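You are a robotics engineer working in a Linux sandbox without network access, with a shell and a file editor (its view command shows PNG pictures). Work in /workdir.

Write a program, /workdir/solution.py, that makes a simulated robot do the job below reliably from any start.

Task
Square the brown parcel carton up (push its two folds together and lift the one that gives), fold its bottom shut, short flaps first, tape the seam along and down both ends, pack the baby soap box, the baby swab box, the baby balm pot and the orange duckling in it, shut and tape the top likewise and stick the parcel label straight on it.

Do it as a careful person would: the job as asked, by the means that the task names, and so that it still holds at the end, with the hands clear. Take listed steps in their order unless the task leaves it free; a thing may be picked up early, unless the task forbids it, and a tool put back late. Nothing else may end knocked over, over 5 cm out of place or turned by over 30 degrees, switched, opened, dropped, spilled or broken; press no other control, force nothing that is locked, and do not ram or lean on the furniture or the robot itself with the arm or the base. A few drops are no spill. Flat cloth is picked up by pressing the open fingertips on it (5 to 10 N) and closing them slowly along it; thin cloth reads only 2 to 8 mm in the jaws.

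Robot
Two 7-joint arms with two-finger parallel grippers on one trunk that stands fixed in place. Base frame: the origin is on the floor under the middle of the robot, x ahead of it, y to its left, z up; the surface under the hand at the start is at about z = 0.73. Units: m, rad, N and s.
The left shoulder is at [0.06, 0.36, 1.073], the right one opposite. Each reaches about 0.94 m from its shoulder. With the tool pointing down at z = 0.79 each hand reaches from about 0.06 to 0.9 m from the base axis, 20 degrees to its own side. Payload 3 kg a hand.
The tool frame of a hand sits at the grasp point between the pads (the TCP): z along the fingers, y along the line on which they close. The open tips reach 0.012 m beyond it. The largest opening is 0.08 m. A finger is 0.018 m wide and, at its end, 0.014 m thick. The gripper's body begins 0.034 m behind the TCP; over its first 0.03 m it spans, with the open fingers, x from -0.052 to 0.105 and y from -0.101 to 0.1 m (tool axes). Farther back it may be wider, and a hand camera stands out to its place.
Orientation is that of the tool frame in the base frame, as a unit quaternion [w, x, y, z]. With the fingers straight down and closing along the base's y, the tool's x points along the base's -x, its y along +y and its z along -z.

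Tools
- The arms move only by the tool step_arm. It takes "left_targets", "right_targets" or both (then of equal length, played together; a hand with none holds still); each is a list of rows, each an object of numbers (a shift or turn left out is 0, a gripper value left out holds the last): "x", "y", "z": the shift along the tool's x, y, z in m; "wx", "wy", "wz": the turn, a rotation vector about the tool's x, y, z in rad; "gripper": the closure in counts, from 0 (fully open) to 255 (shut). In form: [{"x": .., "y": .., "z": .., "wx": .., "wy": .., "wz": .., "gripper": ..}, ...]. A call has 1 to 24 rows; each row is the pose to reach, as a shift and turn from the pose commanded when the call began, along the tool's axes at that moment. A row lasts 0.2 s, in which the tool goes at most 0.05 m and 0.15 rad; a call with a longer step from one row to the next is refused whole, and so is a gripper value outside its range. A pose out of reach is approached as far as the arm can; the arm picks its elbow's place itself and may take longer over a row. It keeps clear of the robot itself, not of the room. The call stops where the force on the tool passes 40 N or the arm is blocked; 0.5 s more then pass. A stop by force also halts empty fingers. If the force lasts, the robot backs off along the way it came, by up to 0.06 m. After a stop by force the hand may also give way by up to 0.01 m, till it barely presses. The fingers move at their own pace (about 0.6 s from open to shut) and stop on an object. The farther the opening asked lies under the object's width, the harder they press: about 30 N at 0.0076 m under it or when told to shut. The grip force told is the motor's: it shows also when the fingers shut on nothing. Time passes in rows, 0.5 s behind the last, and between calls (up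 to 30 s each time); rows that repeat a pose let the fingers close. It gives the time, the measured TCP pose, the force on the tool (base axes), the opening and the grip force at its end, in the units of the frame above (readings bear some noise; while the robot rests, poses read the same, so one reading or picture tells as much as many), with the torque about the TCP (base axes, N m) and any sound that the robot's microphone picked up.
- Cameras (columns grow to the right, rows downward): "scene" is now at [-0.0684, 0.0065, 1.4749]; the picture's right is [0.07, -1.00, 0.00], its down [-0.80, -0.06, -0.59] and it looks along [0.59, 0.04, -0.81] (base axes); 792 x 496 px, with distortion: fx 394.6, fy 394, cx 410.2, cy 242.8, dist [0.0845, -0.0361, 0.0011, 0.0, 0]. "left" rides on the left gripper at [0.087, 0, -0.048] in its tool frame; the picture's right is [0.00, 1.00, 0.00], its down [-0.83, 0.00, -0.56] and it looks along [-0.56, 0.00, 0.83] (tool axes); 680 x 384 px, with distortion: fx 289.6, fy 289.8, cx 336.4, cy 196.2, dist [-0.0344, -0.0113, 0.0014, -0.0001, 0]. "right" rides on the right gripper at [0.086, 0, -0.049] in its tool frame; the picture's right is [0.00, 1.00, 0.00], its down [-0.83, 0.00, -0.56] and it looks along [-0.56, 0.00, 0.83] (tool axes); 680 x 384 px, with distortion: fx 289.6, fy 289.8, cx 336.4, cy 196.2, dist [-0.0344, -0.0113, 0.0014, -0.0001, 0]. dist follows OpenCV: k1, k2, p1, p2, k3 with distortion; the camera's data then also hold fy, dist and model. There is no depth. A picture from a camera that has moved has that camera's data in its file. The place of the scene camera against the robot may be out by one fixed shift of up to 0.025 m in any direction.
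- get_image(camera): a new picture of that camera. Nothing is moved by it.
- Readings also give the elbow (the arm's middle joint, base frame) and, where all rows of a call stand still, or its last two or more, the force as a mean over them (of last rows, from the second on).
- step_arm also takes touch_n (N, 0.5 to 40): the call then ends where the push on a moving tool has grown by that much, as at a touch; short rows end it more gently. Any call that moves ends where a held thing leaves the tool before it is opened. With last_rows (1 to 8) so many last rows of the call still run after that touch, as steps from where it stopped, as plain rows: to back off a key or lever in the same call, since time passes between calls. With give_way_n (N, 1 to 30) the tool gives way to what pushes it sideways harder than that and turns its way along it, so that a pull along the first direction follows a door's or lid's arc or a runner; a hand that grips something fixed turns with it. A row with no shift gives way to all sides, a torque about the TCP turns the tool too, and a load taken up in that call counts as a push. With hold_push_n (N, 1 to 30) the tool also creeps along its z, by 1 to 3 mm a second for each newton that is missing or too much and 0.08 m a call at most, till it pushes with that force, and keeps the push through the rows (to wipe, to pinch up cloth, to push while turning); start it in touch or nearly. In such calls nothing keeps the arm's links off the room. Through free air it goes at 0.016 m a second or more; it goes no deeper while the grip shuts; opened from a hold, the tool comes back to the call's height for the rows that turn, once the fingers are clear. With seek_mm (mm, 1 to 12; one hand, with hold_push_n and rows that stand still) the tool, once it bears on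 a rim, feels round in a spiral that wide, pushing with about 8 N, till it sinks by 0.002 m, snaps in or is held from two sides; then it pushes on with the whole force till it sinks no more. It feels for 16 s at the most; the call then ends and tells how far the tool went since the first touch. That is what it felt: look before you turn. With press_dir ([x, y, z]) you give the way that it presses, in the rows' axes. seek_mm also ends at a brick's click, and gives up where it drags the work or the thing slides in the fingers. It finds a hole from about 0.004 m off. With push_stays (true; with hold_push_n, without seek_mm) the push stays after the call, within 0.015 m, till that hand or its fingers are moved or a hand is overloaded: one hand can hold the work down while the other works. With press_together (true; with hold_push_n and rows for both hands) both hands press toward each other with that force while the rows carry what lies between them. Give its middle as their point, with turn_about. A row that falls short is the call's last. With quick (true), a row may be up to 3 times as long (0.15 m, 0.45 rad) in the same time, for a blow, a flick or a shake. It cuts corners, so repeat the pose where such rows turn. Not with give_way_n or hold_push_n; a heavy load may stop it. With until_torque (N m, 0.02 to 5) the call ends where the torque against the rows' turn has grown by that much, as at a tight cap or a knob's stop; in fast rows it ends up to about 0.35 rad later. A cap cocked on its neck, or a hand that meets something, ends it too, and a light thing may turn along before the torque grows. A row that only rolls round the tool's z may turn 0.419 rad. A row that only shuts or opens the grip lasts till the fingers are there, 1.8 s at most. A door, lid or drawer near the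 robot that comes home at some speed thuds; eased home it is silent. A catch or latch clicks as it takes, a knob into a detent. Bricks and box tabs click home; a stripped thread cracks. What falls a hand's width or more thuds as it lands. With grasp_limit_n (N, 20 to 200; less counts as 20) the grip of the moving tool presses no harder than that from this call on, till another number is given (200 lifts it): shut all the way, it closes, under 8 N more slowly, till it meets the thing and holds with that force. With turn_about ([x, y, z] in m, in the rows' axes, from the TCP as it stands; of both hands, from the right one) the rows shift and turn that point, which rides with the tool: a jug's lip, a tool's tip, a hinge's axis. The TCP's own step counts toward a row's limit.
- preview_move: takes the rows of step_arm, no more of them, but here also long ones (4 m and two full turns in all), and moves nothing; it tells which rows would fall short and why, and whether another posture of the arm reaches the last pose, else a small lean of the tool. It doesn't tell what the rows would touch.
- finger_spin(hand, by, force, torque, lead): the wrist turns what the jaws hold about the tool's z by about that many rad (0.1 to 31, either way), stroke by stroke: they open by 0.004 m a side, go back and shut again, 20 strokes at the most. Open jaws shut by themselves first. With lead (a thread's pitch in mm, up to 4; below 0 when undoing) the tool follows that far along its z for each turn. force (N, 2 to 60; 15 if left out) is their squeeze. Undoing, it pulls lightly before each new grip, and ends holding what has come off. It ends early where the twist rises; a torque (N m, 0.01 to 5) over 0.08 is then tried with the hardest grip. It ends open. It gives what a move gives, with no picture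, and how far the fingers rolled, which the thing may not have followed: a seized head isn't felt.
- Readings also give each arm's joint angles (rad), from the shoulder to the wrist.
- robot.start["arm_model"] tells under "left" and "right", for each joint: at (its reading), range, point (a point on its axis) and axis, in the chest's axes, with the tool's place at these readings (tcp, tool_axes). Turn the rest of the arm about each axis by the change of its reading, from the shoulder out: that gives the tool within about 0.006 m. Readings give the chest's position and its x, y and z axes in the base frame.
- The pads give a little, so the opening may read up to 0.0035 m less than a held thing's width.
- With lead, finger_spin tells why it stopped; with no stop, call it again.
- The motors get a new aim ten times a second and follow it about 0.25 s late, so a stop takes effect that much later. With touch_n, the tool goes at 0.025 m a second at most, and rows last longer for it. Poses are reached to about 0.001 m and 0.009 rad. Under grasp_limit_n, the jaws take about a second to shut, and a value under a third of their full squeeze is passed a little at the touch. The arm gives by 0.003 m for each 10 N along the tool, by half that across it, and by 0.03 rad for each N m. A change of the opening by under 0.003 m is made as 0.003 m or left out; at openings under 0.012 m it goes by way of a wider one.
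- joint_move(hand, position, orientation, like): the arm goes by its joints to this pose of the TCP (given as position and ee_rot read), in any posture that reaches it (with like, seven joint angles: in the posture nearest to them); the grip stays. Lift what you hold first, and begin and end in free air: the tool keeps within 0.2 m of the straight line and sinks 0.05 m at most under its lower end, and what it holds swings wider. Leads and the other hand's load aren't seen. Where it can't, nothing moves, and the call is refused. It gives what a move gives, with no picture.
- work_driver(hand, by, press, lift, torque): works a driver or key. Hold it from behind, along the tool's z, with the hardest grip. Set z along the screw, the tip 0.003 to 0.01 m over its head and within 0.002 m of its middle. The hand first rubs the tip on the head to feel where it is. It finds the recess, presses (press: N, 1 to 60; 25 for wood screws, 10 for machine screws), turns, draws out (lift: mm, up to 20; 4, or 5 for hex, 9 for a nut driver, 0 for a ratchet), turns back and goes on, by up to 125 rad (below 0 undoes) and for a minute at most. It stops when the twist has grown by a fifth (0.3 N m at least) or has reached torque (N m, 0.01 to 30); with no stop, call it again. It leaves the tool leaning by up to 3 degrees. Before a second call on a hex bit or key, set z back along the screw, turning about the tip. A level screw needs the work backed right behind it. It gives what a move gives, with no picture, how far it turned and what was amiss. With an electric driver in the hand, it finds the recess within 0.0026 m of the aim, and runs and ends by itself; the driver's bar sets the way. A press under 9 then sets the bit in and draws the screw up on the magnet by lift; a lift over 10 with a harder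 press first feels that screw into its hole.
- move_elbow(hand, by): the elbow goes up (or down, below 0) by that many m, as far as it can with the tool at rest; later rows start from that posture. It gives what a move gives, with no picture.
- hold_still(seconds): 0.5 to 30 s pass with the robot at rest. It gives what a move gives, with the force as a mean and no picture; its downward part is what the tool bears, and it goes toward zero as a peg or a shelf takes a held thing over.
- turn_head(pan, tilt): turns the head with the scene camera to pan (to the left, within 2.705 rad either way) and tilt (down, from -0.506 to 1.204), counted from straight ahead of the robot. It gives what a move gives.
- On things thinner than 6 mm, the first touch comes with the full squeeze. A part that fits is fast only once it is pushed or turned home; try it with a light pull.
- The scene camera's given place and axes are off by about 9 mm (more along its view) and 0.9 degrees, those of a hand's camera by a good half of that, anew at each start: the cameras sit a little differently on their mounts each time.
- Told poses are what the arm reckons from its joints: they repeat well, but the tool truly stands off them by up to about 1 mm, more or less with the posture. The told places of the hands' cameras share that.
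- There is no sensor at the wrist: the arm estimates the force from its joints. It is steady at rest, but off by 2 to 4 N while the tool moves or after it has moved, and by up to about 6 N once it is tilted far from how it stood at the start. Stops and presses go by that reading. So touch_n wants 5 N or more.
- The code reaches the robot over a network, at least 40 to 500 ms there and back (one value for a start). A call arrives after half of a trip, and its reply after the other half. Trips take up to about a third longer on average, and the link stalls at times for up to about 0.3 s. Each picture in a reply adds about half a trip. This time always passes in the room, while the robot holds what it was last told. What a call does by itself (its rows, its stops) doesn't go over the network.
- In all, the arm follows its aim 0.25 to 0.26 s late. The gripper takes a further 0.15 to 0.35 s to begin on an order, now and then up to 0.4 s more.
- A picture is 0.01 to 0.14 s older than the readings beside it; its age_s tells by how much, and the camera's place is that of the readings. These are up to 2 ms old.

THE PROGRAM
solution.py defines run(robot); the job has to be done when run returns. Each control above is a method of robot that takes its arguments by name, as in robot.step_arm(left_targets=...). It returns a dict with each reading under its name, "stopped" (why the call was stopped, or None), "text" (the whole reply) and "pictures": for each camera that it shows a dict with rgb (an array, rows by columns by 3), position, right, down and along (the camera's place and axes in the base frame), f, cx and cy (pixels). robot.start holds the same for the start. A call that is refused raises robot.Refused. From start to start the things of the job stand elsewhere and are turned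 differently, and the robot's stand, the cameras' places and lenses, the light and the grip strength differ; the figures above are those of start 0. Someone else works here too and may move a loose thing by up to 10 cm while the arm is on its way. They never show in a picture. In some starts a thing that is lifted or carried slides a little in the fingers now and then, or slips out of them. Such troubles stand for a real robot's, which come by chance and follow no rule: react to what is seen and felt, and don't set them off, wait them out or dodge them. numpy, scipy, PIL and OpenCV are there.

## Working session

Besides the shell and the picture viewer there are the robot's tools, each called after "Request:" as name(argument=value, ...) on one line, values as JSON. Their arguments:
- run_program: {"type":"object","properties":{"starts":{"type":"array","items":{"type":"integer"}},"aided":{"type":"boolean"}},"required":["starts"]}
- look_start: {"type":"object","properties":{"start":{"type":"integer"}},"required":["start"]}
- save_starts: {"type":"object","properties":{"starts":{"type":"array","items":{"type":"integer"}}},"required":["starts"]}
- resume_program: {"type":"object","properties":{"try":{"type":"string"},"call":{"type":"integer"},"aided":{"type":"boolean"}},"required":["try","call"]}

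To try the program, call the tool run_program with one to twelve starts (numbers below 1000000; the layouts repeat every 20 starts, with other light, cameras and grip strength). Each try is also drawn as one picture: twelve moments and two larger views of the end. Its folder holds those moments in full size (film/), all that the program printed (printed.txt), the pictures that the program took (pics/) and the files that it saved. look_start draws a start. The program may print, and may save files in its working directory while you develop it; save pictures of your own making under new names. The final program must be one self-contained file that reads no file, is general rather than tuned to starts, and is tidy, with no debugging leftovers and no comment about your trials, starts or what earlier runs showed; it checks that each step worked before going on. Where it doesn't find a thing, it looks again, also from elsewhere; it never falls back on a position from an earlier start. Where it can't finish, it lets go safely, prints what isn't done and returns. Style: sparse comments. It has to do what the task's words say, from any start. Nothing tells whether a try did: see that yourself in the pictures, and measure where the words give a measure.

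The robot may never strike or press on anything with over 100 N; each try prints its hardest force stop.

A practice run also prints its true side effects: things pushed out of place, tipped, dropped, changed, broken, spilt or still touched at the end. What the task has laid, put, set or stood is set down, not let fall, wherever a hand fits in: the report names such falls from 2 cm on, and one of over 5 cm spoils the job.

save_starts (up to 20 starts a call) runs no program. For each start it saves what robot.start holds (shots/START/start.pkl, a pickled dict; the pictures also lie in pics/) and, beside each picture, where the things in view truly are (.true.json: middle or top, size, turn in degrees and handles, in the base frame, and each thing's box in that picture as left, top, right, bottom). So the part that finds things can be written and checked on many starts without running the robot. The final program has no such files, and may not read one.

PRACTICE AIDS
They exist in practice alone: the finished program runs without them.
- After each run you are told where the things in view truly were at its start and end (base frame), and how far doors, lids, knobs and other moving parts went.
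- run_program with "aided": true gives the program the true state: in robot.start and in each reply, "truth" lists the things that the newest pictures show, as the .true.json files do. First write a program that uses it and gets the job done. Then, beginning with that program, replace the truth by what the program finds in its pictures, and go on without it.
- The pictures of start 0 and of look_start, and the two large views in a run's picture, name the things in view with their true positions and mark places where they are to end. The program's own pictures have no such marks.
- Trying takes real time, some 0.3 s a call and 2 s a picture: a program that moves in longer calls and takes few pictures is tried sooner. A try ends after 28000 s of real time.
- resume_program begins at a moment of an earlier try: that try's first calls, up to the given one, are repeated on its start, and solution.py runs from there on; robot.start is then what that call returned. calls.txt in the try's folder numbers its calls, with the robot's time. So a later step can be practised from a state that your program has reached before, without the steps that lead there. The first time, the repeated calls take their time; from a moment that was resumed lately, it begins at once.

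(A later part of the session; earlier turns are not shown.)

```bash
cd /workdir; sed -n 1,420p src/c_job.py
```

```text
def together(*steps):
    return {h: [step[h] for step in steps] for h in steps[0]}


def gun_grasp(roller, R):
    """The gun's x runs from the handle to the roller. The hand all but rests on the handle, so that the gun cannot sag."""
    return roller + R @ vec(-0.181, 0.033, 0), R @ down(0, -18)


def clamp(point, axis, half, pitch, roll=0.0):
    """Open fingertips on two opposite walls."""
    poses = {}
    for h, s in SIDE.items():
        n = s * rot(Z, axis) @ X
        up = rot(s * n, roll) @ Z
        R = frame(-n * cos(pitch) - up * sin(pitch), n * sin(pitch) - up * cos(pitch))
        poses[h] = point + n * (half + TIP * cos(pitch) + 0.009 * abs(sin(pitch))), R
    return poses


def hand_shape(pose, opening):
    fingers = [block((-0.009, 0, 0.009), (-opening / 2 - thick, opening / 2 + thick), (z,))
               for thick, z in ((0.014, TIP), (0.02, -0.01), (0.026, -0.034))]
    body = block((-0.019, 0.019), np.linspace(-0.1, 0.1, 15), (-0.035, -0.05, -0.07, -0.1, -0.15))
    bracket = block((-0.054, 0.07, 0.1), np.linspace(-0.02, 0.02, 5), (-0.05, -0.06, -0.07, -0.085))
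    return pose[0] + np.vstack([*fingers, body, bracket, drum(0, 0, 0.044, (-0.12, -0.18, -0.25))]) @ pose[1].T


def open_carton(place, yaw):
    return [(place, yaw, 0.16, 0.075, TABLE + 0.165, 0), (place, yaw, 0.105, 0.126, TABLE + 0.17, 0)]


def make_gifts():
    """Packed in two stacks. holds: the hand's turns against a gift, and its width there; level: the TCP's height on it."""
    duckling = (egg(vec(-0.0005, 0, 0.012), vec(0.026, 0.0196, 0.0145)), egg(vec(0.0125, 0, 0.034), 0.012),
                egg(vec(0.027, 0, 0.033), 0.004), egg(vec(-0.027, 0, 0.023), 0.005))
    return [Gift('baby soap box', [block((-0.04, 0.04), (-0.026, 0.026), (0, 0.032))], yellow, range(0, 180, 30),
                 holds={0: 0.052, -10: 0.055, 10: 0.055}, level=0.03, inset=0.004, tilt=28, side=-1, across=0.028),
            Gift('baby swab box', [block((-0.037, 0.037), (-0.024, 0.024), (0, 0.042))], teal, range(0, 180, 30),
                 holds={90: 0.074}, spare={0: 0.048}, level=0.04, inset=0.008, tilt=30, side=1, across=0.044),
            Gift('baby balm pot', [drum(0, 0, 0.0255, (0, 0.04))], pale, (), rounding=0.025,
                 holds=dict.fromkeys(range(0, 180, 15), 0.051), level=0.034, inset=0, tilt=24, side=-1, across=0.026),
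            Gift('orange duckling', duckling, orange, range(0, 360, 45), rounding=0.019, roll=119,
                 holds={0: 0.04, -15: 0.041, 15: 0.041, -30: 0.044, 30: 0.044},
                 level=0.019, inset=0.001, tilt=25, side=1, across=0.04)]


def grasps(gift, to_pack=True):
    """The ways in which the left hand can take the gift: the strain on the arm, the hand's shape, pose and width."""
    ways = []
    holds, tilts = (gift.holds, [gift.tilt]) if to_pack else ({**gift.holds, **gift.spare}, [0, gift.tilt])
    for (turn, width), half, tilt in itertools.product(holds.items(), (0, 180), tilts):
        yaw = gift.yaw + turn + half
        pose = gift.place + gift.inset * rot(Z, yaw) @ X + (TABLE + gift.foot(gift.pose) + gift.level) * Z, down(yaw, tilt)
        (_, reach, bend), nearest = posture('left', pose), posture('left', at_height(pose, 0.92))[1]
        roll = abs(wrist_roll('left', pose) + 45)
        strain = np.maximum(0, ((roll - 140) / 20, (reach - 0.69) / 0.02, (0.25 - nearest) / 0.03, -bend / 0.3)).sum()
        strain += 3 * sum(np.linalg.norm(p - pose[0]) < 0.006 and np.linalg.norm(R - pose[1]) < 0.2 for p, R in gift.blocked)
        ways.append((0.01 * strain + max(0, width - min(gift.holds.values())), hand_shape(pose, min(0.08, width + 0.012)), pose, width))
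    return ways


def best_grasp(ways, columns, shift=0.0):
    """The room round the hand, there and on through the shift, less the strain; the pose; the width."""
    stops = np.array([0 * Z, shift / 2 + 0.07 * Z, shift + 0 * Z])[:, None]
    return max(((min(clearance(np.vstack(shape + stops), columns), 0.015) - strain, pose, width)
                for strain, shape, pose, width in ways), key=lambda way: way[0])


class Job:
    """Each stage looks, and either finds its part done (True) or makes the next move toward that."""

    def __init__(self, robot):
        self.arms = Arms(robot)
        self.eyes = Eyes(self.arms)
        self.move, self.travel, self.find = self.arms.move, self.arms.travel, self.eyes.find
        self.flat, self.inverted, self.upright = Flat(), Box(0.1865), Box(0.1135)
        self.carton, self.gifts = self.flat, make_gifts()
        self.gun = Gun(vec(0.65, -0.55, 0))
        self.label = Thing('parcel label', 'left', lying_label(0.075), white, (0.65, 0.2, 0), (0.02, 0.02, 30), 0.01,
                           range(-80, 81, 20), [(-20, 0.08, 0.25)])
        self.armed, self.gun_fell, self.taken_from = False, False, None

    def stages(self):
        closing = (('fold the %s shut', self.shut), ('tape the %s', self.seal))
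        return [('look over the table', self.plan),
                ('lay the tape gun aside', lambda: self.lay_gun(self.gun_park)),
                ('square the carton up', self.square),
                *[(words % 'bottom', stage) for words, stage in closing],
                ('turn the carton over', self.turn_over),
                ('open the top', self.open_up),
                *[('pack the ' + gift.name, lambda k=k: self.pack(k)) for k, gift in enumerate(self.gifts)],
                *[(words % 'top', stage) for words, stage in closing],
                ('stick the label on', self.stick),
                ('put the tape gun back', lambda: self.lay_gun(self.gun_home))]

    def let_go(self):
        """Set down whatever is held and lift the hands away."""
        self.arms.wait()
        if self.armed and self.arms.opening('right') > 0.015:
            with suppress(Setback):
                self.arms.rise(['right'], 0.98, speed=0.08)
                self.put_gun(self.gun_park)
        if self.armed:
            self.gun.pose[:], self.gun_fell = (*self.arms.pose('right')[0][:2] + (0.22, 0), 0), True
        if self.taken_from and self.arms.opening('left') > 0.02:
            with suppress(Setback):
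                self.set_down(self.taken_from)
        self.armed, self.taken_from = False, None
        for hand in SIDE:
            if self.arms.now[hand + '_grip_force'] > 5 and self.arms.opening(hand) > 0.002:
                with suppress(Setback):
                    self.move({hand: at_height(self.arms.aim[hand], TABLE + TIP)}, speed=0.025, touch_n=6)
                self.arms.grip(hand, counts(self.arms.opening(hand) + 0.014))
        with suppress(Setback):
            self.arms.rise(SIDE, CLEAR, speed=0.1)
            self.arms.rest()

    def plan(self):
        """Find the things, and choose where to work: in reach of both arms, clear of the table's edge and the gifts."""
        views = self.eyes.survey()
        for thing in (self.flat, self.gun, self.label, *self.gifts):
            nearby = thing in self.gifts[1:]
            if nearby:
                thing.pose[:2] = self.gifts[0].pose[:2]
            pose, share = thing.match([v for v in views if v.camera == thing.hand], 0.2 if nearby else 0.3)
            if share > FOUND:
                thing.pose = pose
            else:
                self.find(thing)
        self.edge = 0.1 + border(views, vec(0.1, -0.15, TABLE), X, 0.35 * Y)
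        end = -1.1 + border(views, vec(0.55, -1.1, TABLE), Y, 0.12 * X)
        middle, size, yaw = cv2.minAreaRect(np.float32([gift.pose[:2] for gift in self.gifts]))
        self.board = vec(*middle, 0), yaw, size[0] / 2 + 0.052, size[1] / 2 + 0.052, TABLE + BOARD, 0
        for gift in self.gifts:
            gift.board = self.board

        def first_clear(places):
            return next((p for p in places if clearance(p[None], [self.board]) > 0.15), places[-1])

        self.spot = first_clear([vec(max(0.46, self.edge + 0.105), y, 0) for y in np.arange(-0.16, -0.32, -0.005)])
        self.tape_spot = first_clear([vec(0.06, -0.36, 0) + 0.455 * rot(Z, a) @ X for a in range(25, 5, -1)])
        self.flip_spot = vec(max(0.48, self.edge + 0.11), self.spot[1], 0)
        while clearance(self.flip_spot + block((-0.1, 0, 0.1), (0.1,), (0,)), [self.board]) < 0.1 and self.flip_spot[1] > -0.32:
            self.flip_spot[1] -= 0.01
        self.inverted.pose[:3] = *self.spot[:2], 90
        self.gun_home = self.gun.pose.copy()
        self.gun_park = vec(max(0.65, self.edge + 0.32), max(min(self.spot[1] - 0.5, self.gun_home[1]), end + 0.06), 0)
        return True

    def obstacles(self, gifts):
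        """The feeder, its label and these gifts."""
        place, yaw = self.label.place, self.label.yaw
        return [(place + 0.026 * rot(Z, yaw) @ X, yaw, 0.06, 0.06, TABLE + 0.075, 0),
                (place, yaw, 0.057, 0.038, TABLE + 0.075, 0), *[gift.column() for gift in gifts]]

    # The tape gun

    def lay_gun(self, pose):
        gun = self.find(*self.gun.fallen()) if self.gun_fell else self.find(self.gun)
        if not gun.roll and np.linalg.norm(gun.pose[:2] - pose[:2]) < 0.015 and abs(wrap(gun.yaw - pose[2])) < 6:
            self.gun_fell = False
            self.arms.rest()
            return True
        if self.gun_fell and self.hemmed_in(gun):
            past = self.tape_spot + vec(0.21, -0.16, 0)
            ways = [past - gun.hub()] * int(gun.hub()[1] > past[1]) + [self.gun_park + vec(-0.17, 0.08, 0) - gun.middle()]
            self.drag(gun, ways)
        elif gun.roll == 180:
            self.upend(gun)
        elif gun.roll:
            self.drag(gun, [0.1 * sin(gun.roll) * rot(Z, gun.yaw) @ Y])
        else:
            self.take_gun()
            self.put_gun(pose)

    def take_gun(self):
        gun = self.find(self.gun)
        grasp = gun_grasp(gun.place + (TABLE + 0.029) * Z, rot(Z, gun.yaw))
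        self.travel({'right': shifted(grasp, 0.06 * Z)}, grip=70)
        self.eyes.confirm(gun, 'right')
        self.move({'right': grasp}, speed=0.06)
        if abs(self.arms.grip('right', SHUT) - 0.022) > 0.004:
            raise Setback('the gun is not in the hand')
        self.armed = True
        self.move({'right': shifted(grasp, 0.1 * Z)}, speed=0.08)

    def put_gun(self, pose):
        grasp = gun_grasp(vec(pose[0], pose[1], TABLE + 0.029), rot(Z, pose[2]))
        if self.gun_fell:
            self.arms.carry('right', shifted(grasp, 0.08 * Z), 0.85, speed=0.12)
        self.move({'right': shifted(grasp, 0.08 * Z)}, speed=0.2, spin=40)
        self.move({'right': shifted(grasp, 0.018 * Z)}, speed=0.05)
        self.move({'right': shifted(grasp, 0.002 * Z)}, speed=0.02, touch_n=12)
        self.arms.grip('right', 70)
        self.gun.pose, self.armed = pose.copy(), False
        self.move({'right': shifted(grasp, 0.15 * Z)})

    def standing(self):
        box = self.carton
        return [] if box is self.flat else [(box.place, box.yaw, 0.11, 0.08, box.rim[2] + 0.06, 0)]

    def hemmed_in(self, gun):
        """Its handle is out of reach, or too near the carton or what stands at the back of the table."""
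        back = vec(self.edge + 0.78, 0, 0), 0, 0.3, 0.47, 1.0, 0
        hands = [(gun.point(x), down(gun.yaw, -18)) for x in (-0.18, -0.27)]
        return any(clearance(hand_shape(pose, 0.06), [back, *self.standing()]) < 0.01 or posture('right', pose)[1] > 0.69
                   for pose in hands)

    def drag(self, gun, shifts):
        """Press the fingertips on its roll and move them sideways. Standing on an edge, it tips over."""
        start = max((by_tips(gun.hub(), down(yaw, tilt)) for yaw in (0, 165, 75, -75) for tilt in (0, 20, 38)),
                    key=lambda pose: min(clearance(hand_shape(pose, 0), self.standing()), 0.025,
                                         0.71 - posture('right', shifted(pose, 0.05 * Z))[1]))
        self.travel({'right': shifted(start, 0.05 * Z)}, grip=SHUT)
        if not self.move({'right': shifted(start, -0.012 * Z)}, speed=0.02, touch_n=7):
            raise Setback('the fingers missed the gun')
        start = shifted(self.arms.aim['right'], -0.003 * Z)
        self.move({'right': [start] + [shifted(start, shift * (1, 1, 0)) for shift in shifts]}, speed=0.05)
        gun.pose[:2] += shifts[-1][:2]
        self.arms.rise(['right'], CLEAR)

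    def upend(self, gun):
        """Lift it by the tail, so that it swings down in a light grip, and lay it out the other way round."""
        tail, length = gun.point(-0.27), 0.27
        half = min((0, 180), key=lambda turn: abs(wrist_roll('right', (tail, down(gun.yaw + turn))) + 45))

        def hand(roller, yaw, angle, turn, lean=0.0):
            R = rot(Z, yaw)
            return roller - length * R @ rot(Y, angle) @ X, R @ rot(Y, -lean) @ down(turn)

        roller = tail + length * rot(Z, gun.yaw) @ X
        self.travel({'right': shifted(hand(roller, gun.yaw, 0, half), 0.06 * Z)}, grip=70)
        self.move({'right': hand(roller, gun.yaw, 0, half)}, speed=0.05)
        if abs(self.arms.grip('right', SHUT, limit=20) - 0.022) > 0.004:
            raise Setback('the gun is not in the hand')
        self.move({'right': [hand(roller, gun.yaw, angle, half) for angle in range(10, 91, 10)]}, speed=0.06)
        gun.pose[:] = *self.gun_park[:2], -35
        roller = gun.point(0)
        self.arms.carry('right', shifted(hand(roller, gun.yaw, 70, 180 - half, 35), 0.04 * Z), tail[2] + 0.3, speed=0.1)
        self.move({'right': [hand(roller, gun.yaw, angle, 180 - half, angle / 2) for angle in range(70, -1, -10)]}, speed=0.06)
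        self.arms.grip('right', 70)
        self.arms.rise(['right'], CLEAR)

    # Squaring up

    def square(self):
        self.carton = self.find(self.carton, self.inverted if self.carton is self.flat else self.flat)
        if self.carton is self.inverted:
            if abs(self.inverted.pose[3] - 90) > 12:
                raise Setback('its corners are not square')
            return True
        fold = vec(max(0.28, self.edge - 0.01), self.spot[1], 0)
        if self.flat.pose[3] > 12:
            self.square_up(self.flat)
        elif abs(self.flat.yaw) > 4 or np.linalg.norm(self.flat.place - fold) > 0.015:
            self.fetch(self.flat, fold)
        else:
            self.break_open(self.flat)

    def fetch(self, flat, fold):
        """Slide the flat carton in front of the hands, fingertips on both rows of flaps."""

        def touch(point, yaw, lift=0.0):
            return {h: by_tips(point + rot(Z, yaw) @ vec(0, 0.105 * s, TABLE + 0.0045 + lift), down(yaw - 90 * s, -4))
                    for h, s in SIDE.items()}

        def room(ends):
            first, last = touch(ends[0], flat.yaw)['left'], touch(ends[1], 0)['left']
            gap = clearance(np.vstack([hand_shape(first, 0.06), hand_shape(last, 0.06)]), self.obstacles(self.gifts))
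            return min(gap, 0.008, 0.698 - posture('left', first)[1])

        start, end = max(((flat.place + along * rot(Z, flat.yaw) @ X, fold + along * X) for along in (0.2, 0.15, 0.1, 0.05)), key=room)
        self.travel(touch(start, flat.yaw, 0.03), height=1.0, grip=60)
        self.eyes.confirm(flat, *SIDE)
        self.move(touch(start, flat.yaw), speed=0.03)
        aside = vec(start[0], end[1], 0) * 0.3 + end * 0.7
        self.move(together(touch(aside, flat.yaw * 0.6), touch(end, 0)), speed=0.05, spin=15)
        flat.pose[:3] = fold
        self.move(touch(end, 0, 0.1))

    def break_open(self, flat):
        """Push the two folds together and lift the far one. The near fingertip has to bear on the lower layer."""
        u, level = rot(Z, flat.yaw) @ X, TABLE + 0.0006

        def pinch(angle, gap, lift=0.0):
            lean, overlap = np.interp(angle, (25, 50), (3, 12)), np.interp(angle, (10, 40), (0, 0.012))
            near = flat.place - (0.009 + gap) * u + (level + 0.009 * sin(lean) + lift) * Z
            far = flat.place + (0.219 + 0.15 * cos(angle) + gap) * u
            far += (TABLE + 0.002 + 0.15 * (sin(angle) - sin(2)) - overlap + lift) * Z
            return {'left': by_tips(near, down(flat.yaw, -lean)), 'right': by_tips(far, down(flat.yaw, -2))}

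        def span():
            return np.linalg.norm(self.arms.pose('left')[0] - self.arms.pose('right')[0])

        aside = dict(pinch(20, 0.025, 0.1), left=shifted(pinch(20, 0.025, 0.1)['left'], 0.2 * Y))
        self.travel(aside, grip=SHUT)
        self.move(pinch(2, 0.015, 0.03))
        self.eyes.confirm(flat, *SIDE)
        self.move(pinch(2, 0.015, 0.003), speed=0.03)
        if self.move({'left': pinch(2, 0.015, -0.004)['left']}, speed=0.005, touch_n=6):
            level += np.clip(self.arms.pose('left')[0][2] - pinch(2, 0.015)['left'][0][2] + 0.0008, -0.001, 0.0015)
        self.move(together(pinch(2, 0.015, 0.0005), pinch(2, 0.002, 0.0005), pinch(2, 0)), speed=0.03)
        gap = 0.0
        with self.arms.clamping():
            for push in (24, 32, 35.5):
                gap -= (push - max(np.linalg.norm(self.arms.force(h)) for h in SIDE)) / 2400
                self.move(pinch(2, gap), speed=0.015)
            shut = span()
            self.move(together(pinch(7, gap), pinch(12, gap + 0.003), pinch(20, -0.009), pinch(30, -0.005)), speed=0.02)
            if span() > shut - 0.004:
                self.move(together(pinch(15, -0.005), pinch(2, -0.005)), speed=0.04)
                raise Setback('the folds do not give')
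            self.move(together(*[pinch(a, -0.003) for a in (40, 50, 60)]), speed=0.04)
        self.move(together(pinch(50, 0), pinch(40, 0), pinch(30, 0), pinch(20, 0.005), pinch(20, 0.02),
                           pinch(20, 0.025, 0.1)), speed=0.06)
        self.move(aside)
        flat.pose[3] = 20

    def square_up(self, flat):
        """Lift the carton by a bottom flap and bend it well past square against the left hand."""
        u, n = rot(Z, flat.yaw).T[:2]
        R = rot(u, 45) @ down(flat.yaw + 180)
        edge = flat.place + (0.15 * cos(flat.pose[3]) + 0.05) * u - 0.1305 * n
        under = edge + 0.021 * n + (TABLE + 0.018) * Z - 0.04 * R[:, 1] - TIP * R[:, 2]
        self.travel({'right': (under - 0.06 * n + 0.03 * Z, R)}, grip=OPEN)
        self.eyes.confirm(flat, 'right')
        self.move({'right': [(under - 0.05 * n, R), (under, R)]}, speed=0.08)
        self.move({'right': (under - 0.014 * n + 0.02 * Z, R)}, speed=0.025, grip=128)
        self.move({'right': (under - 0.028 * n + 0.05 * Z, R)}, speed=0.025, grip=SHUT)
        self.check_pinch('right')
        self.move({'right': (under - 0.028 * n + 0.25 * Z, R)}, speed=0.1)
        crease = self.spot + vec(0.02, 0.105, TABLE + 0.328)

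        def held(angle):
            return crease + 0.05 * rot(Z, -angle) @ X, down(180 - angle)

        post = crease + vec(-0.12, 0.0175, -0.068), down(-90, -45)
        self.travel({'left': shifted(post, 0.1 * Y)}, grip=SHUT)
        self.move({'right': held(15)}, speed=0.1, spin=20)
        self.check_pinch('right')
        self.move({'left': post}, speed=0.06)
        self.move({'right': [held(a) for a in range(20, 141, 10)]}, spin=25)
        self.arms.wait(8)
        self.move({'right': [held(a) for a in range(130, 79, -10)]}, spin=25)
        self.move({'left': shifted(post, vec(0, 0.15, 0.05))})
        self.check_pinch('right')
        stand = self.spot + vec(0.076, 0.055, TABLE + 0.243), down(90)
        self.move({'right': [at_height(stand, crease[2]), shifted(stand, 0.02 * Z)]}, speed=0.1)
        self.move({'right': shifted(stand, 0.001 * Z)}, speed=0.02)
        self.arms.grip('right', 100)
        self.move({'right': at_height(stand, CLEAR)})
        self.carton, self.inverted.pose = self.inverted, vec(*self.spot[:2], 90, 90, 0, 0, 0, 0)

    def check_pinch(self, hand):
        if not 0.002 < self.arms.opening(hand) < 0.007:
            raise Setback('the flap is not in the fingers')

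    # Flaps

    def shut(self):
        box = self.find(self.carton)
        if min(box.shorts) < (45 if min(box.longs) < 30 else 20):
            self.fold_shorts(box)
        elif min(box.longs) < 30:
            self.fold_longs(box)
        else:
            return True

    def fold_shorts(self, box):
        """Crease both short flaps inward at once, so that the pushes cancel."""

        def push(angle, up=0.0, out=0.0):
            poses = {}
            for h, s in SIDE.items():
                e = s * box.toward(Y)[0]
                R = frame(-Z * cos(22) - e * sin(22), box.toward(-X)[1])
                touch = box.rim + e * (0.1065 - 0.048 * sin(angle) + 0.002 * cos(angle) + out)
                touch += Z * (-0.004 + 0.048 * cos(angle) + 0.002 * sin(angle) + up)
                poses[h] = by_tips(touch + 0.052 * R[:, 1] * np.sign(R[:, 1] @ e), R)
            return poses

        splay = max(0, -min(box.shorts))
        out = 0.012 + 0.07 * sin(splay)
        self.travel(push(0, 0.03, out + 0.01), grip=OPEN)
        self.eyes.confirm(box, *SIDE)
        self.move(push(0, min(0, 0.0755 * cos(splay) - 0.062), out + 0.004), speed=0.1)
        self.move(together(*[push(a) for a in (0, 15, 30, 45, 60, 75, 90, 100, 106)]), speed=0.04)
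        self.arms.wait(2)
        self.move(together(push(90), push(60), push(40, 0.01), push(0, 0.09, 0.08)), speed=0.1)
        box.shorts[:] = 63

    def fold_longs(self, box):
        """The right hand keeps the short flaps down while the left rolls one long flap in and pushes the other."""
        u, n = box.toward(-Y)[0], box.toward(X)[1]
        near, far = box.bend(-n), box.bend(n)

        def hold(z, across=-0.006, tilt=12):
            return by_tips(box.rim + across * n + z * Z, down(bearing(n), tilt))

        def roll(angle, back=0.0):
            radial = n * sin(angle) + Z * cos(angle)
            return (box.rim - 0.0765 * n - (0.096 + back) * u + 0.058 * radial,
                    frame(u * cos(8) - radial * sin(8), radial))

        def push(angle, out=0.0, back=0.0):
            tips = box.rim + n * (0.076 - 0.06 * sin(angle) + (0.016 + out) * cos(angle)) - (0.085 + back) * u
            tips += Z * (0.06 * cos(angle) + (0.006 + out) * sin(angle))
            return by_tips(tips, frame(u * cos(20) - Z * sin(20), Z))

        self.arms.rise(['left'], CLEAR)
        self.arms.fly('left', at_height(roll(near, 0.1), CLEAR), (-0.3, 0.5, 0.9, 2.3, 1.6, 0.9, 0.4))
        self.travel({'right': hold(0.09)}, grip=OPEN)
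        self.eyes.confirm(box, *SIDE)
        self.move({'right': hold(-0.006)}, speed=0.05)
        self.move({'left': [roll(near, 0.1), roll(near, 0.03)]}, grip=150)
        self.move({'left': roll(near)}, speed=0.05)
        self.arms.grip('left', SHUT)
```

```bash
cd /workdir; sed -n 420,800p src/c_job.py; cat src/d_run.py
```

```text
        self.arms.grip('left', SHUT)
        self.check_pinch('left')
        self.move({'left': [roll(a) for a in np.linspace(near, 50, 10)[1:]]}, spin=17)
        self.move({'right': [hold(0.04, 0.008), hold(0.09, 0.015)]}, speed=0.1)
        self.move({'left': [roll(a) for a in (55, 60, 65, 70)]}, spin=17)
        self.move({'right': [hold(0.06, -0.036, 0), hold(0.018, -0.036, 0)]}, speed=0.07)
        self.arms.grip('left', 225)
        self.move({'left': roll(70, 0.04)}, speed=0.05)
        self.move({'right': hold(-0.005, -0.033, 0)}, speed=0.025)
        self.move({'left': [roll(70, 0.06), shifted(roll(70, 0.06), 0.05 * Z), shifted(push(far, 0.015, 0.06), 0.03 * Z),
                            push(far, 0.015, 0.04), push(far, 0.012)]}, grip=SHUT)
        self.move({'left': [push(a) for a in np.linspace(far, 90, 12)]}, speed=0.04)
        self.move({'right': hold(0.1, -0.05, 0), 'left': push(40, 0.015)}, speed=0.08)
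        self.move({'left': [push(40, 0.015, 0.08), shifted(push(40, 0.015, 0.12), 0.12 * Z)]})
        box.pose[4:] = 87, 87, 48, 48

    def open_up(self):
        """Bend the flaps outward, so that a hand fits in, and set the carton across the robot."""
        box = self.find(self.upright)
        self.pack_spot = self.roomiest()
        if max(box.longs) > -25 and abs(wrap(box.yaw, 0, 180)) < 45:
            self.spread(box, ends=False)
        elif abs(wrap(box.yaw + 90, 0, 180)) > 6 or np.linalg.norm(box.place - self.pack_spot) > 0.02:
            self.lead(box, self.pack_spot)
        elif max(box.shorts) > -25:
            self.spread(box, ends=True)
        else:
            return True

    def spread(self, box, ends):
        half, hinge = (0.1065, box.rim - 0.004 * Z) if ends else (0.0765, box.rim)

        def push(angle, up=0.0, inward=0.0):
            poses = {}
            for h, s in SIDE.items():
                n = s * box.toward(Y)[0 if ends else 1]
                R = frame(-n * sin(30) - Z * cos(30), n)
                off = 0.002 + inward
                touch = hinge + n * (half + 0.058 * sin(angle) - off * cos(angle))
                poses[h] = by_tips(touch + Z * (0.058 * cos(angle) + off * sin(angle) + up) - 0.009 * R[:, 0], R)
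            return poses

        self.travel(push(0, 0.05, 0.016), grip=SHUT)
        self.eyes.confirm(box, *SIDE)
        self.move(together(push(0, 0, 0.016), push(10, 0, 0.006), *[push(a) for a in (25, 40, 55, 70, 82)]), speed=0.05)
        self.arms.wait(2)
        self.move(together(push(55), push(35, 0, 0.005), push(20, 0.08)), speed=0.1)
        (box.shorts if ends else box.longs)[:] = -42

    # Turning the carton

    def lead(self, box, spot):
        """Lead the open carton by a short flap till it lies across the robot."""
        yaw0 = wrap(box.yaw, -45, 180)
        bend = box.bend(rot(Z, yaw0) @ X)

        def pinch(f, back=0.0):
            Q = rot(Z, yaw0 + (-90 - yaw0) * f)
            flap = Q @ rot(Y, -bend)
            hinge = box.rim + (spot - box.place) * f + Q @ vec(0.1065, 0, -0.004)
            return hinge + (0.056 + back) * flap @ Z, flap @ down(90)

        self.travel({'right': pinch(0, 0.04)}, grip=110)
        self.eyes.confirm(box, 'right')
        self.move({'right': pinch(0)}, speed=0.08)
        self.arms.grip('right', SHUT)
        self.check_pinch('right')
        self.move({'right': [pinch(f, 0.001) for f in np.linspace(0, 1, 10)]}, speed=0.05, spin=20)
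        self.arms.grip('right', 110)
        self.move({'right': pinch(1, 0.08)})
        box.pose[:3] = *spot[:2], box.yaw - 90 - yaw0

    def bring(self, box, yaw, spot, squeeze):
        """True if the shut carton stands there; else slide it there between the hands, held by its long walls."""
        way = spot - box.place
        along, across = (way @ axis for axis in box.toward(way))
        if abs(wrap(box.yaw - yaw, 0, 180)) < 4 and max(along, across) < 0.012:
            return True

        def hands(x, y, axis, gap=-squeeze, lift=0.0):
            return clamp(vec(x, y, box.rim[2] - 0.022 + lift), axis, 0.0785 + gap, 72)

        # The fingers slip along the walls, so it is pushed across itself only: once before the turn and once after.
        first, last = wrap(box.yaw + 90, 130, 180), wrap(yaw + 90, 130, 180)
        slant = first if abs(first - last) > 25 or along < 0.008 else last + 40
        before, after = rot(Z, slant) @ X, rot(Z, last) @ X
        aside = np.cross(way, after)[2] / sin(last - slant) if abs(slant - last) > 25 else 0
        middle = box.place + np.clip(aside, -0.07, 0.07) * before
        end = middle + (spot - middle) @ after * after
        stops = np.array([(*p[:2], axis) for p, axis in ((box.place, first), (box.place, slant), (middle, slant),
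                                                         (middle, last), (end, last))])
        self.travel(hands(*stops[0], 0.025, 0.04), height=box.rim[2] + 0.08, grip=OPEN)
        self.eyes.confirm(box, *SIDE)
        self.move(hands(*stops[0], 0.012), speed=0.1)
        with self.arms.clamping():
            self.move(hands(*stops[0]), speed=0.025)
            self.move(together(*[hands(*stop) for a, b in zip(stops, stops[1:])
                                 for stop in np.linspace(a, b, 2 + int(abs(b[2] - a[2]) / 7))[1:]]), speed=0.05, spin=18)
        self.move(together(hands(*stops[-1], 0.02), hands(*stops[-1], 0.03, 0.08)), speed=0.1)
        box.pose[:3] = *end[:2], box.yaw + last - first

    def turn_over(self):
        box = self.find(self.carton)
        if box is self.upright:
            if box.shows(tape_brown, box.seam(self.inverted.height - box.height)) < 0.7:
                return True
            self.carton = self.inverted
            raise Setback('the taped side is still up')
        if self.bring(box, 0, self.flip_spot, 0.004):
            self.flip(box)

    def flip(self, box):
        """Clamp the long walls and roll the carton over onto its taped bottom."""
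        start, axis = box.place + (TABLE + 0.102) * Z, wrap(box.yaw + 90, 90, 180)
        air, end = self.flip_spot + (TABLE + 0.19) * Z, self.flip_spot + (TABLE + 0.0875) * Z
        squeeze = 0.0785 - 0.0065
        above = clamp(box.place + 1.06 * Z, axis, 0.14, 12)
        self.arms.rise(SIDE, 1.06)
        self.arms.fly('left', above['left'], (0.3, 0.2, 0.2, 2.4, 2.1, 1.3, -2.9))
        self.arms.fly('right', above['right'], (-0.3, 0.1, 0, 2.5, 1.2, 1.6, -2.9))
        self.move(clamp(start + 0.08 * Z, axis, 0.11, 12), grip=OPEN)
        self.eyes.confirm(box, *SIDE)
        self.move(clamp(start, axis, 0.092, 12))
        with self.arms.clamping(lowest=end[2]):
            self.move(clamp(start, axis, squeeze, 12), speed=0.015)
            self.move(together(clamp(start + 0.03 * Z, axis, squeeze, 12), clamp(air, 90, squeeze, 12)), speed=0.07)
            self.move(together(*[clamp(air, 90, squeeze, 12 - 24 * a / 180, a) for a in range(15, 181, 15)]), spin=28)
            self.move(clamp(end + 0.015 * Z, 90, squeeze, -12, 180), speed=0.08)
            self.move(clamp(end, 90, squeeze, -12, 180), speed=0.015)
        self.move(together(clamp(end + 0.002 * Z, 90, 0.1, -12, 180), clamp(end + 0.12 * Z, 90, 0.13, -12, 180),
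                           clamp(end + 0.28 * Z, 90, 0.2, -12, 180)), speed=0.12)
        self.carton, self.upright.pose = self.upright, vec(*self.flip_spot[:2], 0, 90, 0, 0, 0, 0)
        self.arms.rest()

    # Tape

    def seal(self):
        box = self.find(self.carton)
        if self.gun_fell:
            self.lay_gun(self.gun_park)
            return False
        if min(box.longs) > 62 and box.shows(tape_brown, box.seam()) > 0.7 and self.ends_taped(box):
            return True
        if self.bring(box, azimuth('right', self.tape_spot) + 5, self.tape_spot, 0.002):
            self.take_gun()
            self.tape(box)
            self.put_gun(self.gun_park)

    def ends_taped(self, box):
        """The tape is glossy and may not show from one side."""
        leg = box.patch((0,), (-0.008, 0, 0.008), np.linspace(-0.035, -0.012, 6))
        ends = (0.109 * box.toward(way)[0] for way in (-X, X))
        return all(any(self.eyes.look(hand, box.rim + end, bearing(-end) + turn, 0.14, height).share(tape_brown, leg + end) > 0.6
                       for hand, turn, height in (('right', -35, 0.22), ('left', 15, 0.17))) for end in ends)

    def tape(self, box):
        """Up the far end, along the seam and down the near end, the left hand holding the flaps."""
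        u = box.toward(X)[0]
        n, top, slide = np.cross(Z, u), box.rim + 0.002 * Z, 0.0

        def hold(z):
            return by_tips(top - 0.085 * u + z * Z, rot(u, -4) @ down(bearing(u)))

        def side_hold(z):
            return by_tips(top + 0.062 * n + (z + 0.005) * Z, frame(-n * sin(30) - Z * cos(30), n))

        def gun(x, z, lean, aside=0.0):
            handle = Z * cos(lean) - u * sin(lean)
            return gun_grasp(top + x * u + z * Z - aside * n + slide * handle, np.column_stack([-handle, np.cross(n, handle), -n]))

        def roll(*stops, speed=0.02, spin=17):
            self.move({'right': [gun(*stop) for stop in stops]}, speed, spin)

        self.travel({'left': hold(0.07)}, grip=50)
        self.eyes.confirm(box, 'left')
        self.move({'left': hold(-0.008)}, speed=0.04)
        roll((0.05, 0.02, 0, 0.25), (0.15, 0.02, -5, 0.1), (0.14, -0.02, -10), speed=0.18, spin=40)
        roll((0.13, -0.048, -18), speed=0.08, spin=35)
        free, width = self.arms.force('right'), self.arms.opening('right')
        roll((0.108, -0.048, -18), speed=0.025)
        # In a weak grip the gun gives instead of the arm, and it presses only while it is pushed ever farther in.
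        more = np.interp((self.arms.pose('right')[0] - self.arms.aim['right'][0]) @ u, (0.002, 0.007), (0.008, 0.001))
        roll((0.108 - more, -0.008, -18), (0.111, 0.003, -15), speed=0.025, spin=25)
        for slide in (0, 0.008, 0.016, 0.024):
            roll((0.112, 0.014, -10), (0.106, 0.019, 2), (0.098, 0.015, 12), (0.085, 0.013, 14), speed=0.025, spin=25)
            if self.arms.opening('right') < width + 0.0006:
                break
        else:
            raise Setback('the roller is caught at the edge')
        self.move({'left': hold(0.02)}, speed=0.04)
        self.move({'left': [shifted(hold(0.07), 0.1 * n), side_hold(0.06), side_hold(0.008)]}, grip=OPEN)
        self.move({'left': side_hold(-0.008)}, speed=0.025)
        for x in (0.05, 0, -0.05, -0.1):
            top += np.clip(0.00035 * (self.arms.force('right')[2] - free[2] - 8), -0.003, 0.003) * Z
            roll((x, 0.012, 15), speed=0.03)
        roll((-0.108, 0.011, 18), (-0.114, 0.010, 20), (-0.120, 0.008, 25), (-0.131, 0.001, 35), (-0.132, -0.018, 55))
        roll((-0.122, -0.018, 55), (-0.119, -0.028, 55), (more / 2 - 0.118, -0.054, 55))
        roll((-0.13, -0.054, 55), (-0.145, -0.05, 45), (-0.155, -0.04, 30), (-0.16, 0, 15), (-0.17, 0.04, 10))
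        self.move({'left': side_hold(0.02)}, speed=0.03)
        self.move({'left': shifted(side_hold(0.15), 0.15 * n)})
        roll((-0.1, 0.04, 10, 0.22), speed=0.2, spin=35)
        box.pose[4:] = 90

    # Packing

    def around(self, gift, place, yaw, but=None):
        """What stands in the way at this gift's turn, with the open carton there; the gift or another one left out."""
        waiting = [other for other in self.gifts[self.gifts.index(gift):] if other is not (but or gift)]
        return self.obstacles(waiting) + open_carton(place, yaw)

    def roomiest(self):
        """Where the open carton leaves the most room to take the gifts."""
        ways = {gift: grasps(gift) for gift in self.gifts}
        spots = [p for p in block(np.arange(max(0.41, self.edge + 0.09), 0.53, 0.02), np.arange(-0.16, -0.3, -0.02), (0,))
                 if np.hypot(p[0] - 0.06, p[1] - 0.36) < 0.725 and np.hypot(p[0] - 0.06, p[1] + 0.36) > 0.39]
        return max(spots, key=lambda p: sum(best_grasp(ways[g], self.around(g, p, 90))[0] for g in self.gifts)
                   + 0.3 * min(0, clearance(p + block((-0.08, 0, 0.08), (0.11,), (0,)), [self.board]) - 0.01)
                   - 0.01 * np.linalg.norm(p - self.spot))

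    def inside(self, gift):
        box = self.upright
        view = self.eyes.look('left', box.place + (TABLE + 0.04) * Z, -45, 0.0, 0.32)
        room = view.silhouette(placed(box.pose, [block((-0.1, 0.1), (-0.07, 0.07), (0.03, 0.1))]))[0]
        size = view.silhouette(gift.model(box.pose[:3]))[0].sum()
        return np.sum(view.evidence(gift.colour)[room > 0] > 0) > 0.25 * size

    def pack(self, k):
        gift = self.gifts[k]
        if gift.lifted and self.inside(gift):
            return True
        box = self.find(self.upright)
        gift = self.gifts[k] = self.find(gift, gift.toppled()) if gift.lifted else self.find(gift)
        for other in self.gifts[k + 1:]:
            pose, share = other.match(gift.views, 0.12)
            other.pose = pose if share > FOUND else other.pose
        astray = np.linalg.norm(box.place - self.pack_spot) > 0.03 or abs(wrap(box.yaw + 90, 0, 180)) > 15
        home = (self.pack_spot, 90) if astray else (box.place, box.yaw)
        room, grasp, width = best_grasp(grasps(gift), self.around(gift, *home))
        if room < 0.002 and (self.uncover(gift, box) or self.make_room(gift, box, home, room)):
            return False
        if astray:
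            return self.lead(box, self.pack_spot)
        self.take(gift, grasp, width)
        gift.lifted = True
        n = box.toward(X)[1] * gift.side
        base = TABLE + (0.004, 0.008)[k % 2] + (self.gifts[k - 2].height if k > 1 else 0)
        place = box.place + (gift.across - gift.inset) * n + (base + gift.level) * Z, down(bearing(-n), gift.tilt)
        inner = shifted(place, -0.008 * n)
        self.arms.carry('left', at_height(inner, 0.97), 0.98, speed=0.15)
        self.eyes.confirm(box, 'left')
        self.move({'left': [at_height(inner, 0.87), shifted(place, 0.035 * Z)]}, speed=0.05)
        self.release(place)
        self.move({'left': [at_height(inner, 0.87), at_height(inner, 0.97)]}, speed=0.08)

    def uncover(self, gift, box):
        """Lead the carton away if it keeps the hand from the gift."""
        ways = grasps(gift, to_pack=False)

        def room(place):
            return best_grasp(ways, open_carton(place, 90))[0]

        spots = block(np.arange(max(0.41, self.edge + 0.09), 0.63, 0.02), np.arange(-0.16, -0.39, -0.02), (0,))
        spot = max(spots, key=lambda p: room(p) - 0.02 * np.linalg.norm(p - box.place))
        if room(box.place) < min(0.002, room(spot) - 0.005):
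            self.lead(box, spot)
            return True

    def make_room(self, gift, box, home, room):
        """Shift the gift or another one, so that the fingers fit round it with the carton at home."""
        plans = []
        for one in self.gifts[self.gifts.index(gift):]:
            pose, ways = one.pose, grasps(one, to_pack=False)
            columns = self.around(gift, box.place, box.yaw, but=one)
            for far, angle in itertools.product((0.015, 0.03, 0.06, 0.1, 0.15, 0.2), range(0, 360, 30)):
                shift = far * rot(Z, angle) @ X
                one.pose = pose + shift
                base = one.place + block(*np.outer((one.length, one.width), np.linspace(-1, 1, 7)), (0,)) @ rot(Z, one.yaw).T
                on_board = clearance(one.place[None], [self.board]) < -0.018
                on_table = clearance(base, [self.board]) > 0.015 and base[:, 0].min() > self.edge + 0.02
                if clearance(base, columns) > 0.003 and (on_board or on_table and one is gift):
                    free, *grasp = best_grasp(ways, columns, shift)
                    gain = best_grasp(grasps(gift), self.around(gift, *home))[0]
                    plans.append((min(free, gain) - 0.02 * far, one, shift, *grasp))
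            one.pose = pose
        gain, one, shift, grasp, width = max(plans, key=lambda plan: plan[0], default=[room] * 5)
        if gain > room + 0.002:
            self.take(one, grasp, width)
            self.set_down(shifted(self.taken_from, shift), 0.07)
            one.pose = one.pose + shift
            return True

    def take(self, gift, grasp, width):
        if clearance(hand_shape(grasp, width + 0.012), open_carton(self.upright.place, self.upright.yaw)) < -0.005:
            raise Setback('the %s lies too near the carton' % gift.name)
        self.travel({'left': shifted(grasp, 0.045 * Z)}, height=1.0, grip=counts(width + 0.012))
        before = gift.place
        pose, share = gift.match([self.eyes.snap('left')], 0.04)
        gift.pose = pose if share > FOUND else gift.pose
        if share < FOUND or np.linalg.norm(gift.place - before) > 0.006:
            raise Setback('the %s has been moved' % gift.name)
        grasp = shifted(grasp, gift.place - before)
        self.move({'left': shifted(grasp, 0.04 * Z)}, speed=0.03)
        if self.move({'left': grasp}, speed=0.025, touch_n=10):
            gift.blocked.append(grasp)
            raise Setback('the hand met something at the ' + gift.name)
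        if self.arms.grip('left', SHUT, limit=20) < width - 0.014:
            raise Setback('the %s is not in the hand' % gift.name)
        self.taken_from = grasp

    def set_down(self, pose, lift=0.22):
        self.arms.carry('left', shifted(pose, 0.025 * Z), pose[0][2] + lift, speed=0.08)
        self.release(pose)

    def release(self, pose):
        self.move({'left': shifted(pose, 0.0015 * Z)}, speed=0.02, touch_n=12)
        self.arms.grip('left', counts(self.arms.opening('left') + 0.012))
        self.taken_from = None
        self.move({'left': shifted(pose, 0.04 * Z)}, speed=0.05)

    # The label

    def stick(self):
        box = self.find(self.upright)
        u, n = box.toward(X)[0], box.toward(Y)[1]
        middle = box.rim + 0.002 * Z + 0.03 * n
        pose, share = search(lying_label(box.height + 0.002), (*middle[:2], box.yaw), self.label.spread, box.views, white,
                             0.01, 0.07, ())
        if share > FOUND:
            if abs(pose[2] - box.yaw) > 10:
                raise Setback('the label lies askew')
            return True
        if self.bring(box, -15, vec(self.flip_spot[0], max(self.spot[1], self.gun_home[1] + 0.25), 0), 0.004):
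            self.lay_label(middle, u)

    def lay_label(self, middle, u):
        """Peel the label off the feeder, lay its far end on, press that down, let go and dab the rest on."""
        label = self.find(self.label)
        ahead = rot(Z, label.yaw) @ X

        def pinch(point, way, pitch):
            return point, frame(way * cos(pitch) - Z * sin(pitch), np.cross(Z, way)) @ rot(Y, 30)

        def lay(x, z, pitch=57):
            return pinch(middle + x * u + z * Z, u, pitch)

        def press(x, z, across=0.0):
            return by_tips(middle + x * u + across * np.cross(Z, u) + (z + 0.0015) * Z, down(bearing(u) + 180, -12))

        grasp = pinch(label.place - 0.049 * ahead + (TABLE + 0.079) * Z, ahead, 45)
        self.arms.rise(['left'], 1.0)
        self.arms.fly('left', at_height(shifted(grasp, -0.045 * ahead), 1.0), (1.2, 0.2, -0.9, 2.3, -1.5, 0.6, 0.3))
        self.move({'left': shifted(grasp, -0.045 * ahead)}, grip=150)
        self.eyes.confirm(label, 'left')
        self.move({'left': grasp}, speed=0.05)
        for rise, value in ((0.005, 200), (0.012, 225), (0.017, SHUT)):
            with suppress(Slip):
                self.move({'left': shifted(grasp, rise * (Z + 0.4 * ahead))}, speed=0.01)
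            self.arms.grip('left', value)
        self.move({'left': shifted(grasp, 0.085 * (Z - ahead))}, speed=0.03)
        self.arms.carry('left', lay(-0.005, 0.11, 45), 1.0)
        self.eyes.confirm(self.upright, 'left')
        self.move({'left': [lay(-0.005, 0.08, 45), lay(-0.012, 0.07, 45), lay(-0.025, 0.05, 48), lay(-0.035, 0.035, 52),
                            lay(-0.042, 0.022)]}, speed=0.025)
        self.travel({'right': press(0.1, 0.06, -0.22)}, height=0.98, grip=counts(0.03))
        self.move({'right': press(0.075, 0.04)}, speed=0.1)
        self.move({'right': [press(0.045, 0.01), press(0.045, -0.003)]}, speed=0.04)
        self.arms.grip('left', 200)
        self.move({'left': [lay(-0.055, 0.024), lay(-0.09, 0.04), lay(-0.11, 0.07)]}, speed=0.02)
        self.move({'left': shifted(lay(-0.11, 0.07), 0.25 * Y)})
        self.arms.rest('left')
        self.move({'right': [press(x, z) for x in np.linspace(0.045, -0.075, 8) for z in (0.006, -0.003, 0.006)]}, speed=0.03)
        self.arms.rest('right')


def carry_out(job, what, stage):
    setbacks = 0
    for _ in range(16):
        try:
            if stage():
                return True
        except Exception as setback:
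            print('While trying to %s: %s' % (what, setback))
            setbacks += 1
            job.let_go()
            if setbacks == PATIENCE:
                break
    return False


def run(robot):
    job = Job(robot)
    stages = job.stages()
    for k, (what, stage) in enumerate(stages):
        if not carry_out(job, what, stage):
            print('Not done:', '; '.join(what for what, _ in stages[k:]))
            return
    print('The parcel is packed, taped and labelled.')
```

```bash
cd /workdir; cat src/shadow.py; cat dev/lg.py; cat dev/sl2.py
```

```text
# ---------------- development shim ----------------
import json, pickle, base64, traceback, sys, inspect
np.set_printoptions(precision=3, suppress=True, linewidth=200)
_run = run


def _truth(r):
    return {t['name'].replace('brown parcel carton', 'c'): {k: v for k, v in t.items() if k in ('centre', 'yaw', 'tilt', 'now', 'top')} for t in r.get('truth', []) or []}


def _box_pose(T):
    c = T['c']; ang = next((T[k]['now'] if k != 'c back wall' else 180 - T[k]['now'] for k in ('c left wall', 'c right wall', 'c back wall') if k in T), 89)
    up = c['centre'][2] < 0.82; Q = rot(Z, c['yaw']); u, n = Q[:, 0], Q[:, 1]
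    ctr = vec(*c['centre']) + 0.0765 * (cos(ang) * u + sin(ang) * n * (-1 if up else 1)); e = 'top' if up else 'bottom'
    g = lambda s: T.get('c %s %s flap' % (s, e), {}).get('now', np.nan)
    return vec(ctr[0], ctr[1], c['yaw'], 180 - ang if up else ang, g('left'), g('right'), *((g('back'), g('front')) if up else (g('front'), g('back'))))


def _true_pose(thing, T):
    try:
        if isinstance(thing, Box):
            t = _box_pose(T)
            return t if abs(wrap(t[2] - thing.yaw)) < 90 else vec(*t[:2], t[2] + 180, *t[[3, 5, 4, 7, 6]])
        if isinstance(thing, Flat):
            c = T['c']; return vec(*(vec(*c['centre']) - 0.105 * rot(Z, c['yaw']) @ X)[:2], c['yaw'], T['c left wall']['now'] if 'c left wall' in T else 180 - T['c back wall']['now'])
        if thing.name == 'tape gun':
            t = T['blue tape gun']; return vec(*(vec(*t['centre']) + rot(Z, t['yaw']) @ vec(0.141, -0.05, 0))[:2], t['yaw'])
        t = T[thing.name]
        if thing.name == 'parcel label': return vec(*t['centre'][:2], t['yaw'] + 90)
        return vec(*t['centre'][:2], t['yaw'] if 'pot' not in thing.name else thing.yaw)
    except KeyError:
        return None


def _err(thing, T):
    t = _true_pose(thing, T); s = '%s %.3f %.3f %s' % (thing.name.split()[-2 if 'box' in thing.name else -1], *thing.pose[:2], ' '.join('%.0f' % a for a in thing.pose[2:3 if isinstance(thing, Gift) else None]))
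    if t is None: return s
    e = thing.pose - t; e[:2] *= 1e3; e[2] = wrap(e[2], 0, 180)
    tilt = T.get(thing.name, T.get('c', {}) if thing.name == 'carton' else {}).get('tilt', 0)
    return s + ' err ' + ' '.join('%.0f' % a for a in e) + (' tilt %d' % tilt if tilt not in (0, 90) else '')


def run(robot):
    S = dict(n=BASE, T={}, tag='', fresh={})
    if 'left_position' not in robot.start: robot.start = robot.hold_still(seconds=0.5); S['n'] += 1
    log = open('log.jsonl', 'a'); full = open('full.txt', 'a')

    def say(*a, loud=False):
        print(*a, file=full, flush=True)
        if loud: print(*a)

    def where():
        fs = [f for f in traceback.extract_stack() if f.name in dir(Job) or f.name in dir(Eyes)]
        return '>'.join('%s:%d' % (f.name, f.lineno) for f in fs[-3:])

    for m in ('step_arm', 'joint_move', 'hold_still', 'get_image', 'turn_head', 'move_elbow'):
        def w(f, m):
            def g(**k):
                S['n'] += 1
                r = f(**k); T = _truth(r); S['T'].update(T); S['fresh'].update(T)
                d = dict(n=S['n'], m=m, at=where(), T=T, t=r.get('time_s'), stopped=r.get('stopped'),
                         text=[l for l in r.get('text', '').split('\n') if l.startswith('heard') or 'leant' in l or 'reach' in l])
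                if m == 'get_image':
                    p = r['pictures'][k['camera']]; d.update(cam=k['camera'], pos=[float(x) for x in p['position']], tag=S['tag'])
                    r0 = job.arms.now
                else: r0 = r
                d['tool'] = {h: [r0[h + '_position'], r0[h + '_ee_rot'], r0[h + '_joint angles'], r0[h + '_opening'], r0[h + '_wrist_force']] for h in SIDE}
                print(json.dumps(d), file=log, flush=True)
                if any('thud' in l or 'leant' in l for l in d['text']): say('  !', S['n'], d['at'], d['text'], loud=True)
                return r
            return g
        setattr(robot, m, w(getattr(robot, m), m))

    things = lambda: dict(flat=job.flat, inverted=job.inverted, upright=job.upright, gun=job.gun, label=job.label, **{g.name: g for g in job.gifts})

    def state():
        return dict(poses={k: t.pose.copy() for k, t in things().items()}, carton=next(k for k, t in things().items() if t is job.carton), errors=job.eyes.errors,
                    attrs={k: v for k, v in job.__dict__.items() if isinstance(v, (np.ndarray, float, bool, int, set, dict)) or k == 'board'})

    find, confirm = Eyes.find, Eyes.confirm

    def find2(self, *forms):
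        n = S['n']; S['fresh'] = {}; S['tag'] = [next((k for k, t in things().items() if t is forms[0]), '?'), forms[0].pose.tolist()]
        t = find(self, *forms)
        if S['n'] > n: say('  %d find %s share %.2f' % (S['n'], _err(t, S['fresh']), fit(t.model, t.pose, t.spread * 0.01, t.views, t.colour, 0.003)[1]))
        return t

    def confirm2(self, thing, *cameras):
        S['fresh'] = {}; S['tag'] = [next(k for k, t in things().items() if t is thing), thing.pose.tolist()]
        try: return confirm(self, thing, *cameras)
        finally: say('  %d confirm %s' % (S['n'], _err(thing, S['fresh'])))

    Eyes.find, Eyes.confirm = find2, confirm2
    job = Job(robot)
    if STATE:
        st = pickle.loads(base64.b64decode(STATE))
        for k, t in things().items(): t.pose = st['poses'][k]
        job.carton = things()[st['carton']]; job.eyes.errors = st['errors']; job.__dict__.update(st['attrs'])
        job.board = (*job.board, 0)[:6]
        for g in job.gifts: g.pose, g.board = g.pose[:3], job.board
    exec(base64.b64decode(HOOK).decode(), dict(globals(), job=job))
    let_go = job.let_go; setbacks = [0]

    def let_go2():
        say('    at', S['n'], ' '.join('%s:%d' % (f.name, f.lineno) for f in traceback.extract_tb(sys.exc_info()[2])[1:]), loud=True)
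        setbacks[0] += 1
        if setbacks[0] > MAXSET: job.eyes.snap('left'); job.eyes.snap('right'); raise KeyboardInterrupt
        let_go()
    job.let_go = let_go2
    stages = job.stages()
    try:
        for k, (what, stage) in list(enumerate(stages))[FIRST:LAST + 1]:
            def step():
                pickle.dump(state(), open('state_%d_%d.pkl' % (k, S['n']), 'wb'))
                say('== %d %s call %d t=%.0f' % (k, what, S['n'], job.arms.now['time_s']))
                return stage()
            if not carry_out(job, what, step):
                print('Not done:', what, 'call', S['n']); return
            if k == 0:
                for t in things().values():
                    if not isinstance(t, Box): say('  survey', _err(t, S['T']))
                say('  plan', {k: np.round(getattr(job, k), 3).tolist() for k in 'edge spot tape_spot flip_spot gun_home gun_park'.split()})
        print('done', LAST, 'call', S['n'], 't=%.0f' % job.arms.now['time_s'])
    except KeyboardInterrupt:
        pass
import json,sys,numpy as np
np.set_printoptions(precision=3,suppress=True,linewidth=220)
def load(run): return [json.loads(l) for l in open('/workdir/runs/'+run+'/log.jsonl')]
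if __name__=='__main__':
    L=load(sys.argv[1]); a,b=int(sys.argv[2]),int(sys.argv[3]); hands=sys.argv[4] if len(sys.argv)>4 else 'lr'; keys=sys.argv[5:]
    for d in L:
        if a<=d['n']<=b:
            o='%d %s %s '%(d['n'],d['m'][:5],d['at'].split('>')[-1])
            for h in ('left','right'):
                t=d['tool'][h]
                if h[0] in hands: o+='%s %s op %.4f F %s '%(h[0],np.array(t[0]),t[3],np.round(t[4]).astype(int))+(str(np.round(t[2],2)) if 'q' in hands else '')
            for k in keys:
                for n,t in d['T'].items():
                    if n==k or (len(k)>1 and k in n): o+=' | %s %s'%(n,' '.join(str(v) for v in t.values()))
            print(o,d['text'] or '',d['stopped'] or '')
"""sl2.py: every event in which a held thing left the fingers"""
import glob,json,sys,os
N={'right':['blue tape gun'],'left':['baby soap box','baby swab box','baby balm pot','orange duckling']}
for d in sorted(glob.glob('/workdir/runs/'+(sys.argv[1] if len(sys.argv)>1 else '*'))):
    if not os.path.exists(d+'/log.jsonl'): continue
    L=[json.loads(l) for l in open(d+'/log.jsonl')]; T={}
    for i,e in enumerate(L):
        if e.get('stopped') and 'left the tool' in e['stopped'] and 'lay_label' not in e['at']:
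            h='left' if 'left hand' in e['stopped'] else 'right'; p=e['tool'][h][0]
            c=[k for k in N[h] if k in T]
            if not c: continue
            q=L[i-1]['tool'][h][0]; k=min(c,key=lambda k:sum((a-b)**2 for a,b in zip(T[k]['centre'],q)))
            after=next((x['T'][k] for x in L[i+2:] if k in x['T']),{})
            print(d.split('/')[-1],e['n'],e['at'].split('>')[-1],k.split()[1],'hand',[round(x,2) for x in p],'->',after.get('centre'),after.get('yaw'),after.get('tilt'))
        T.update(e['T'])
```

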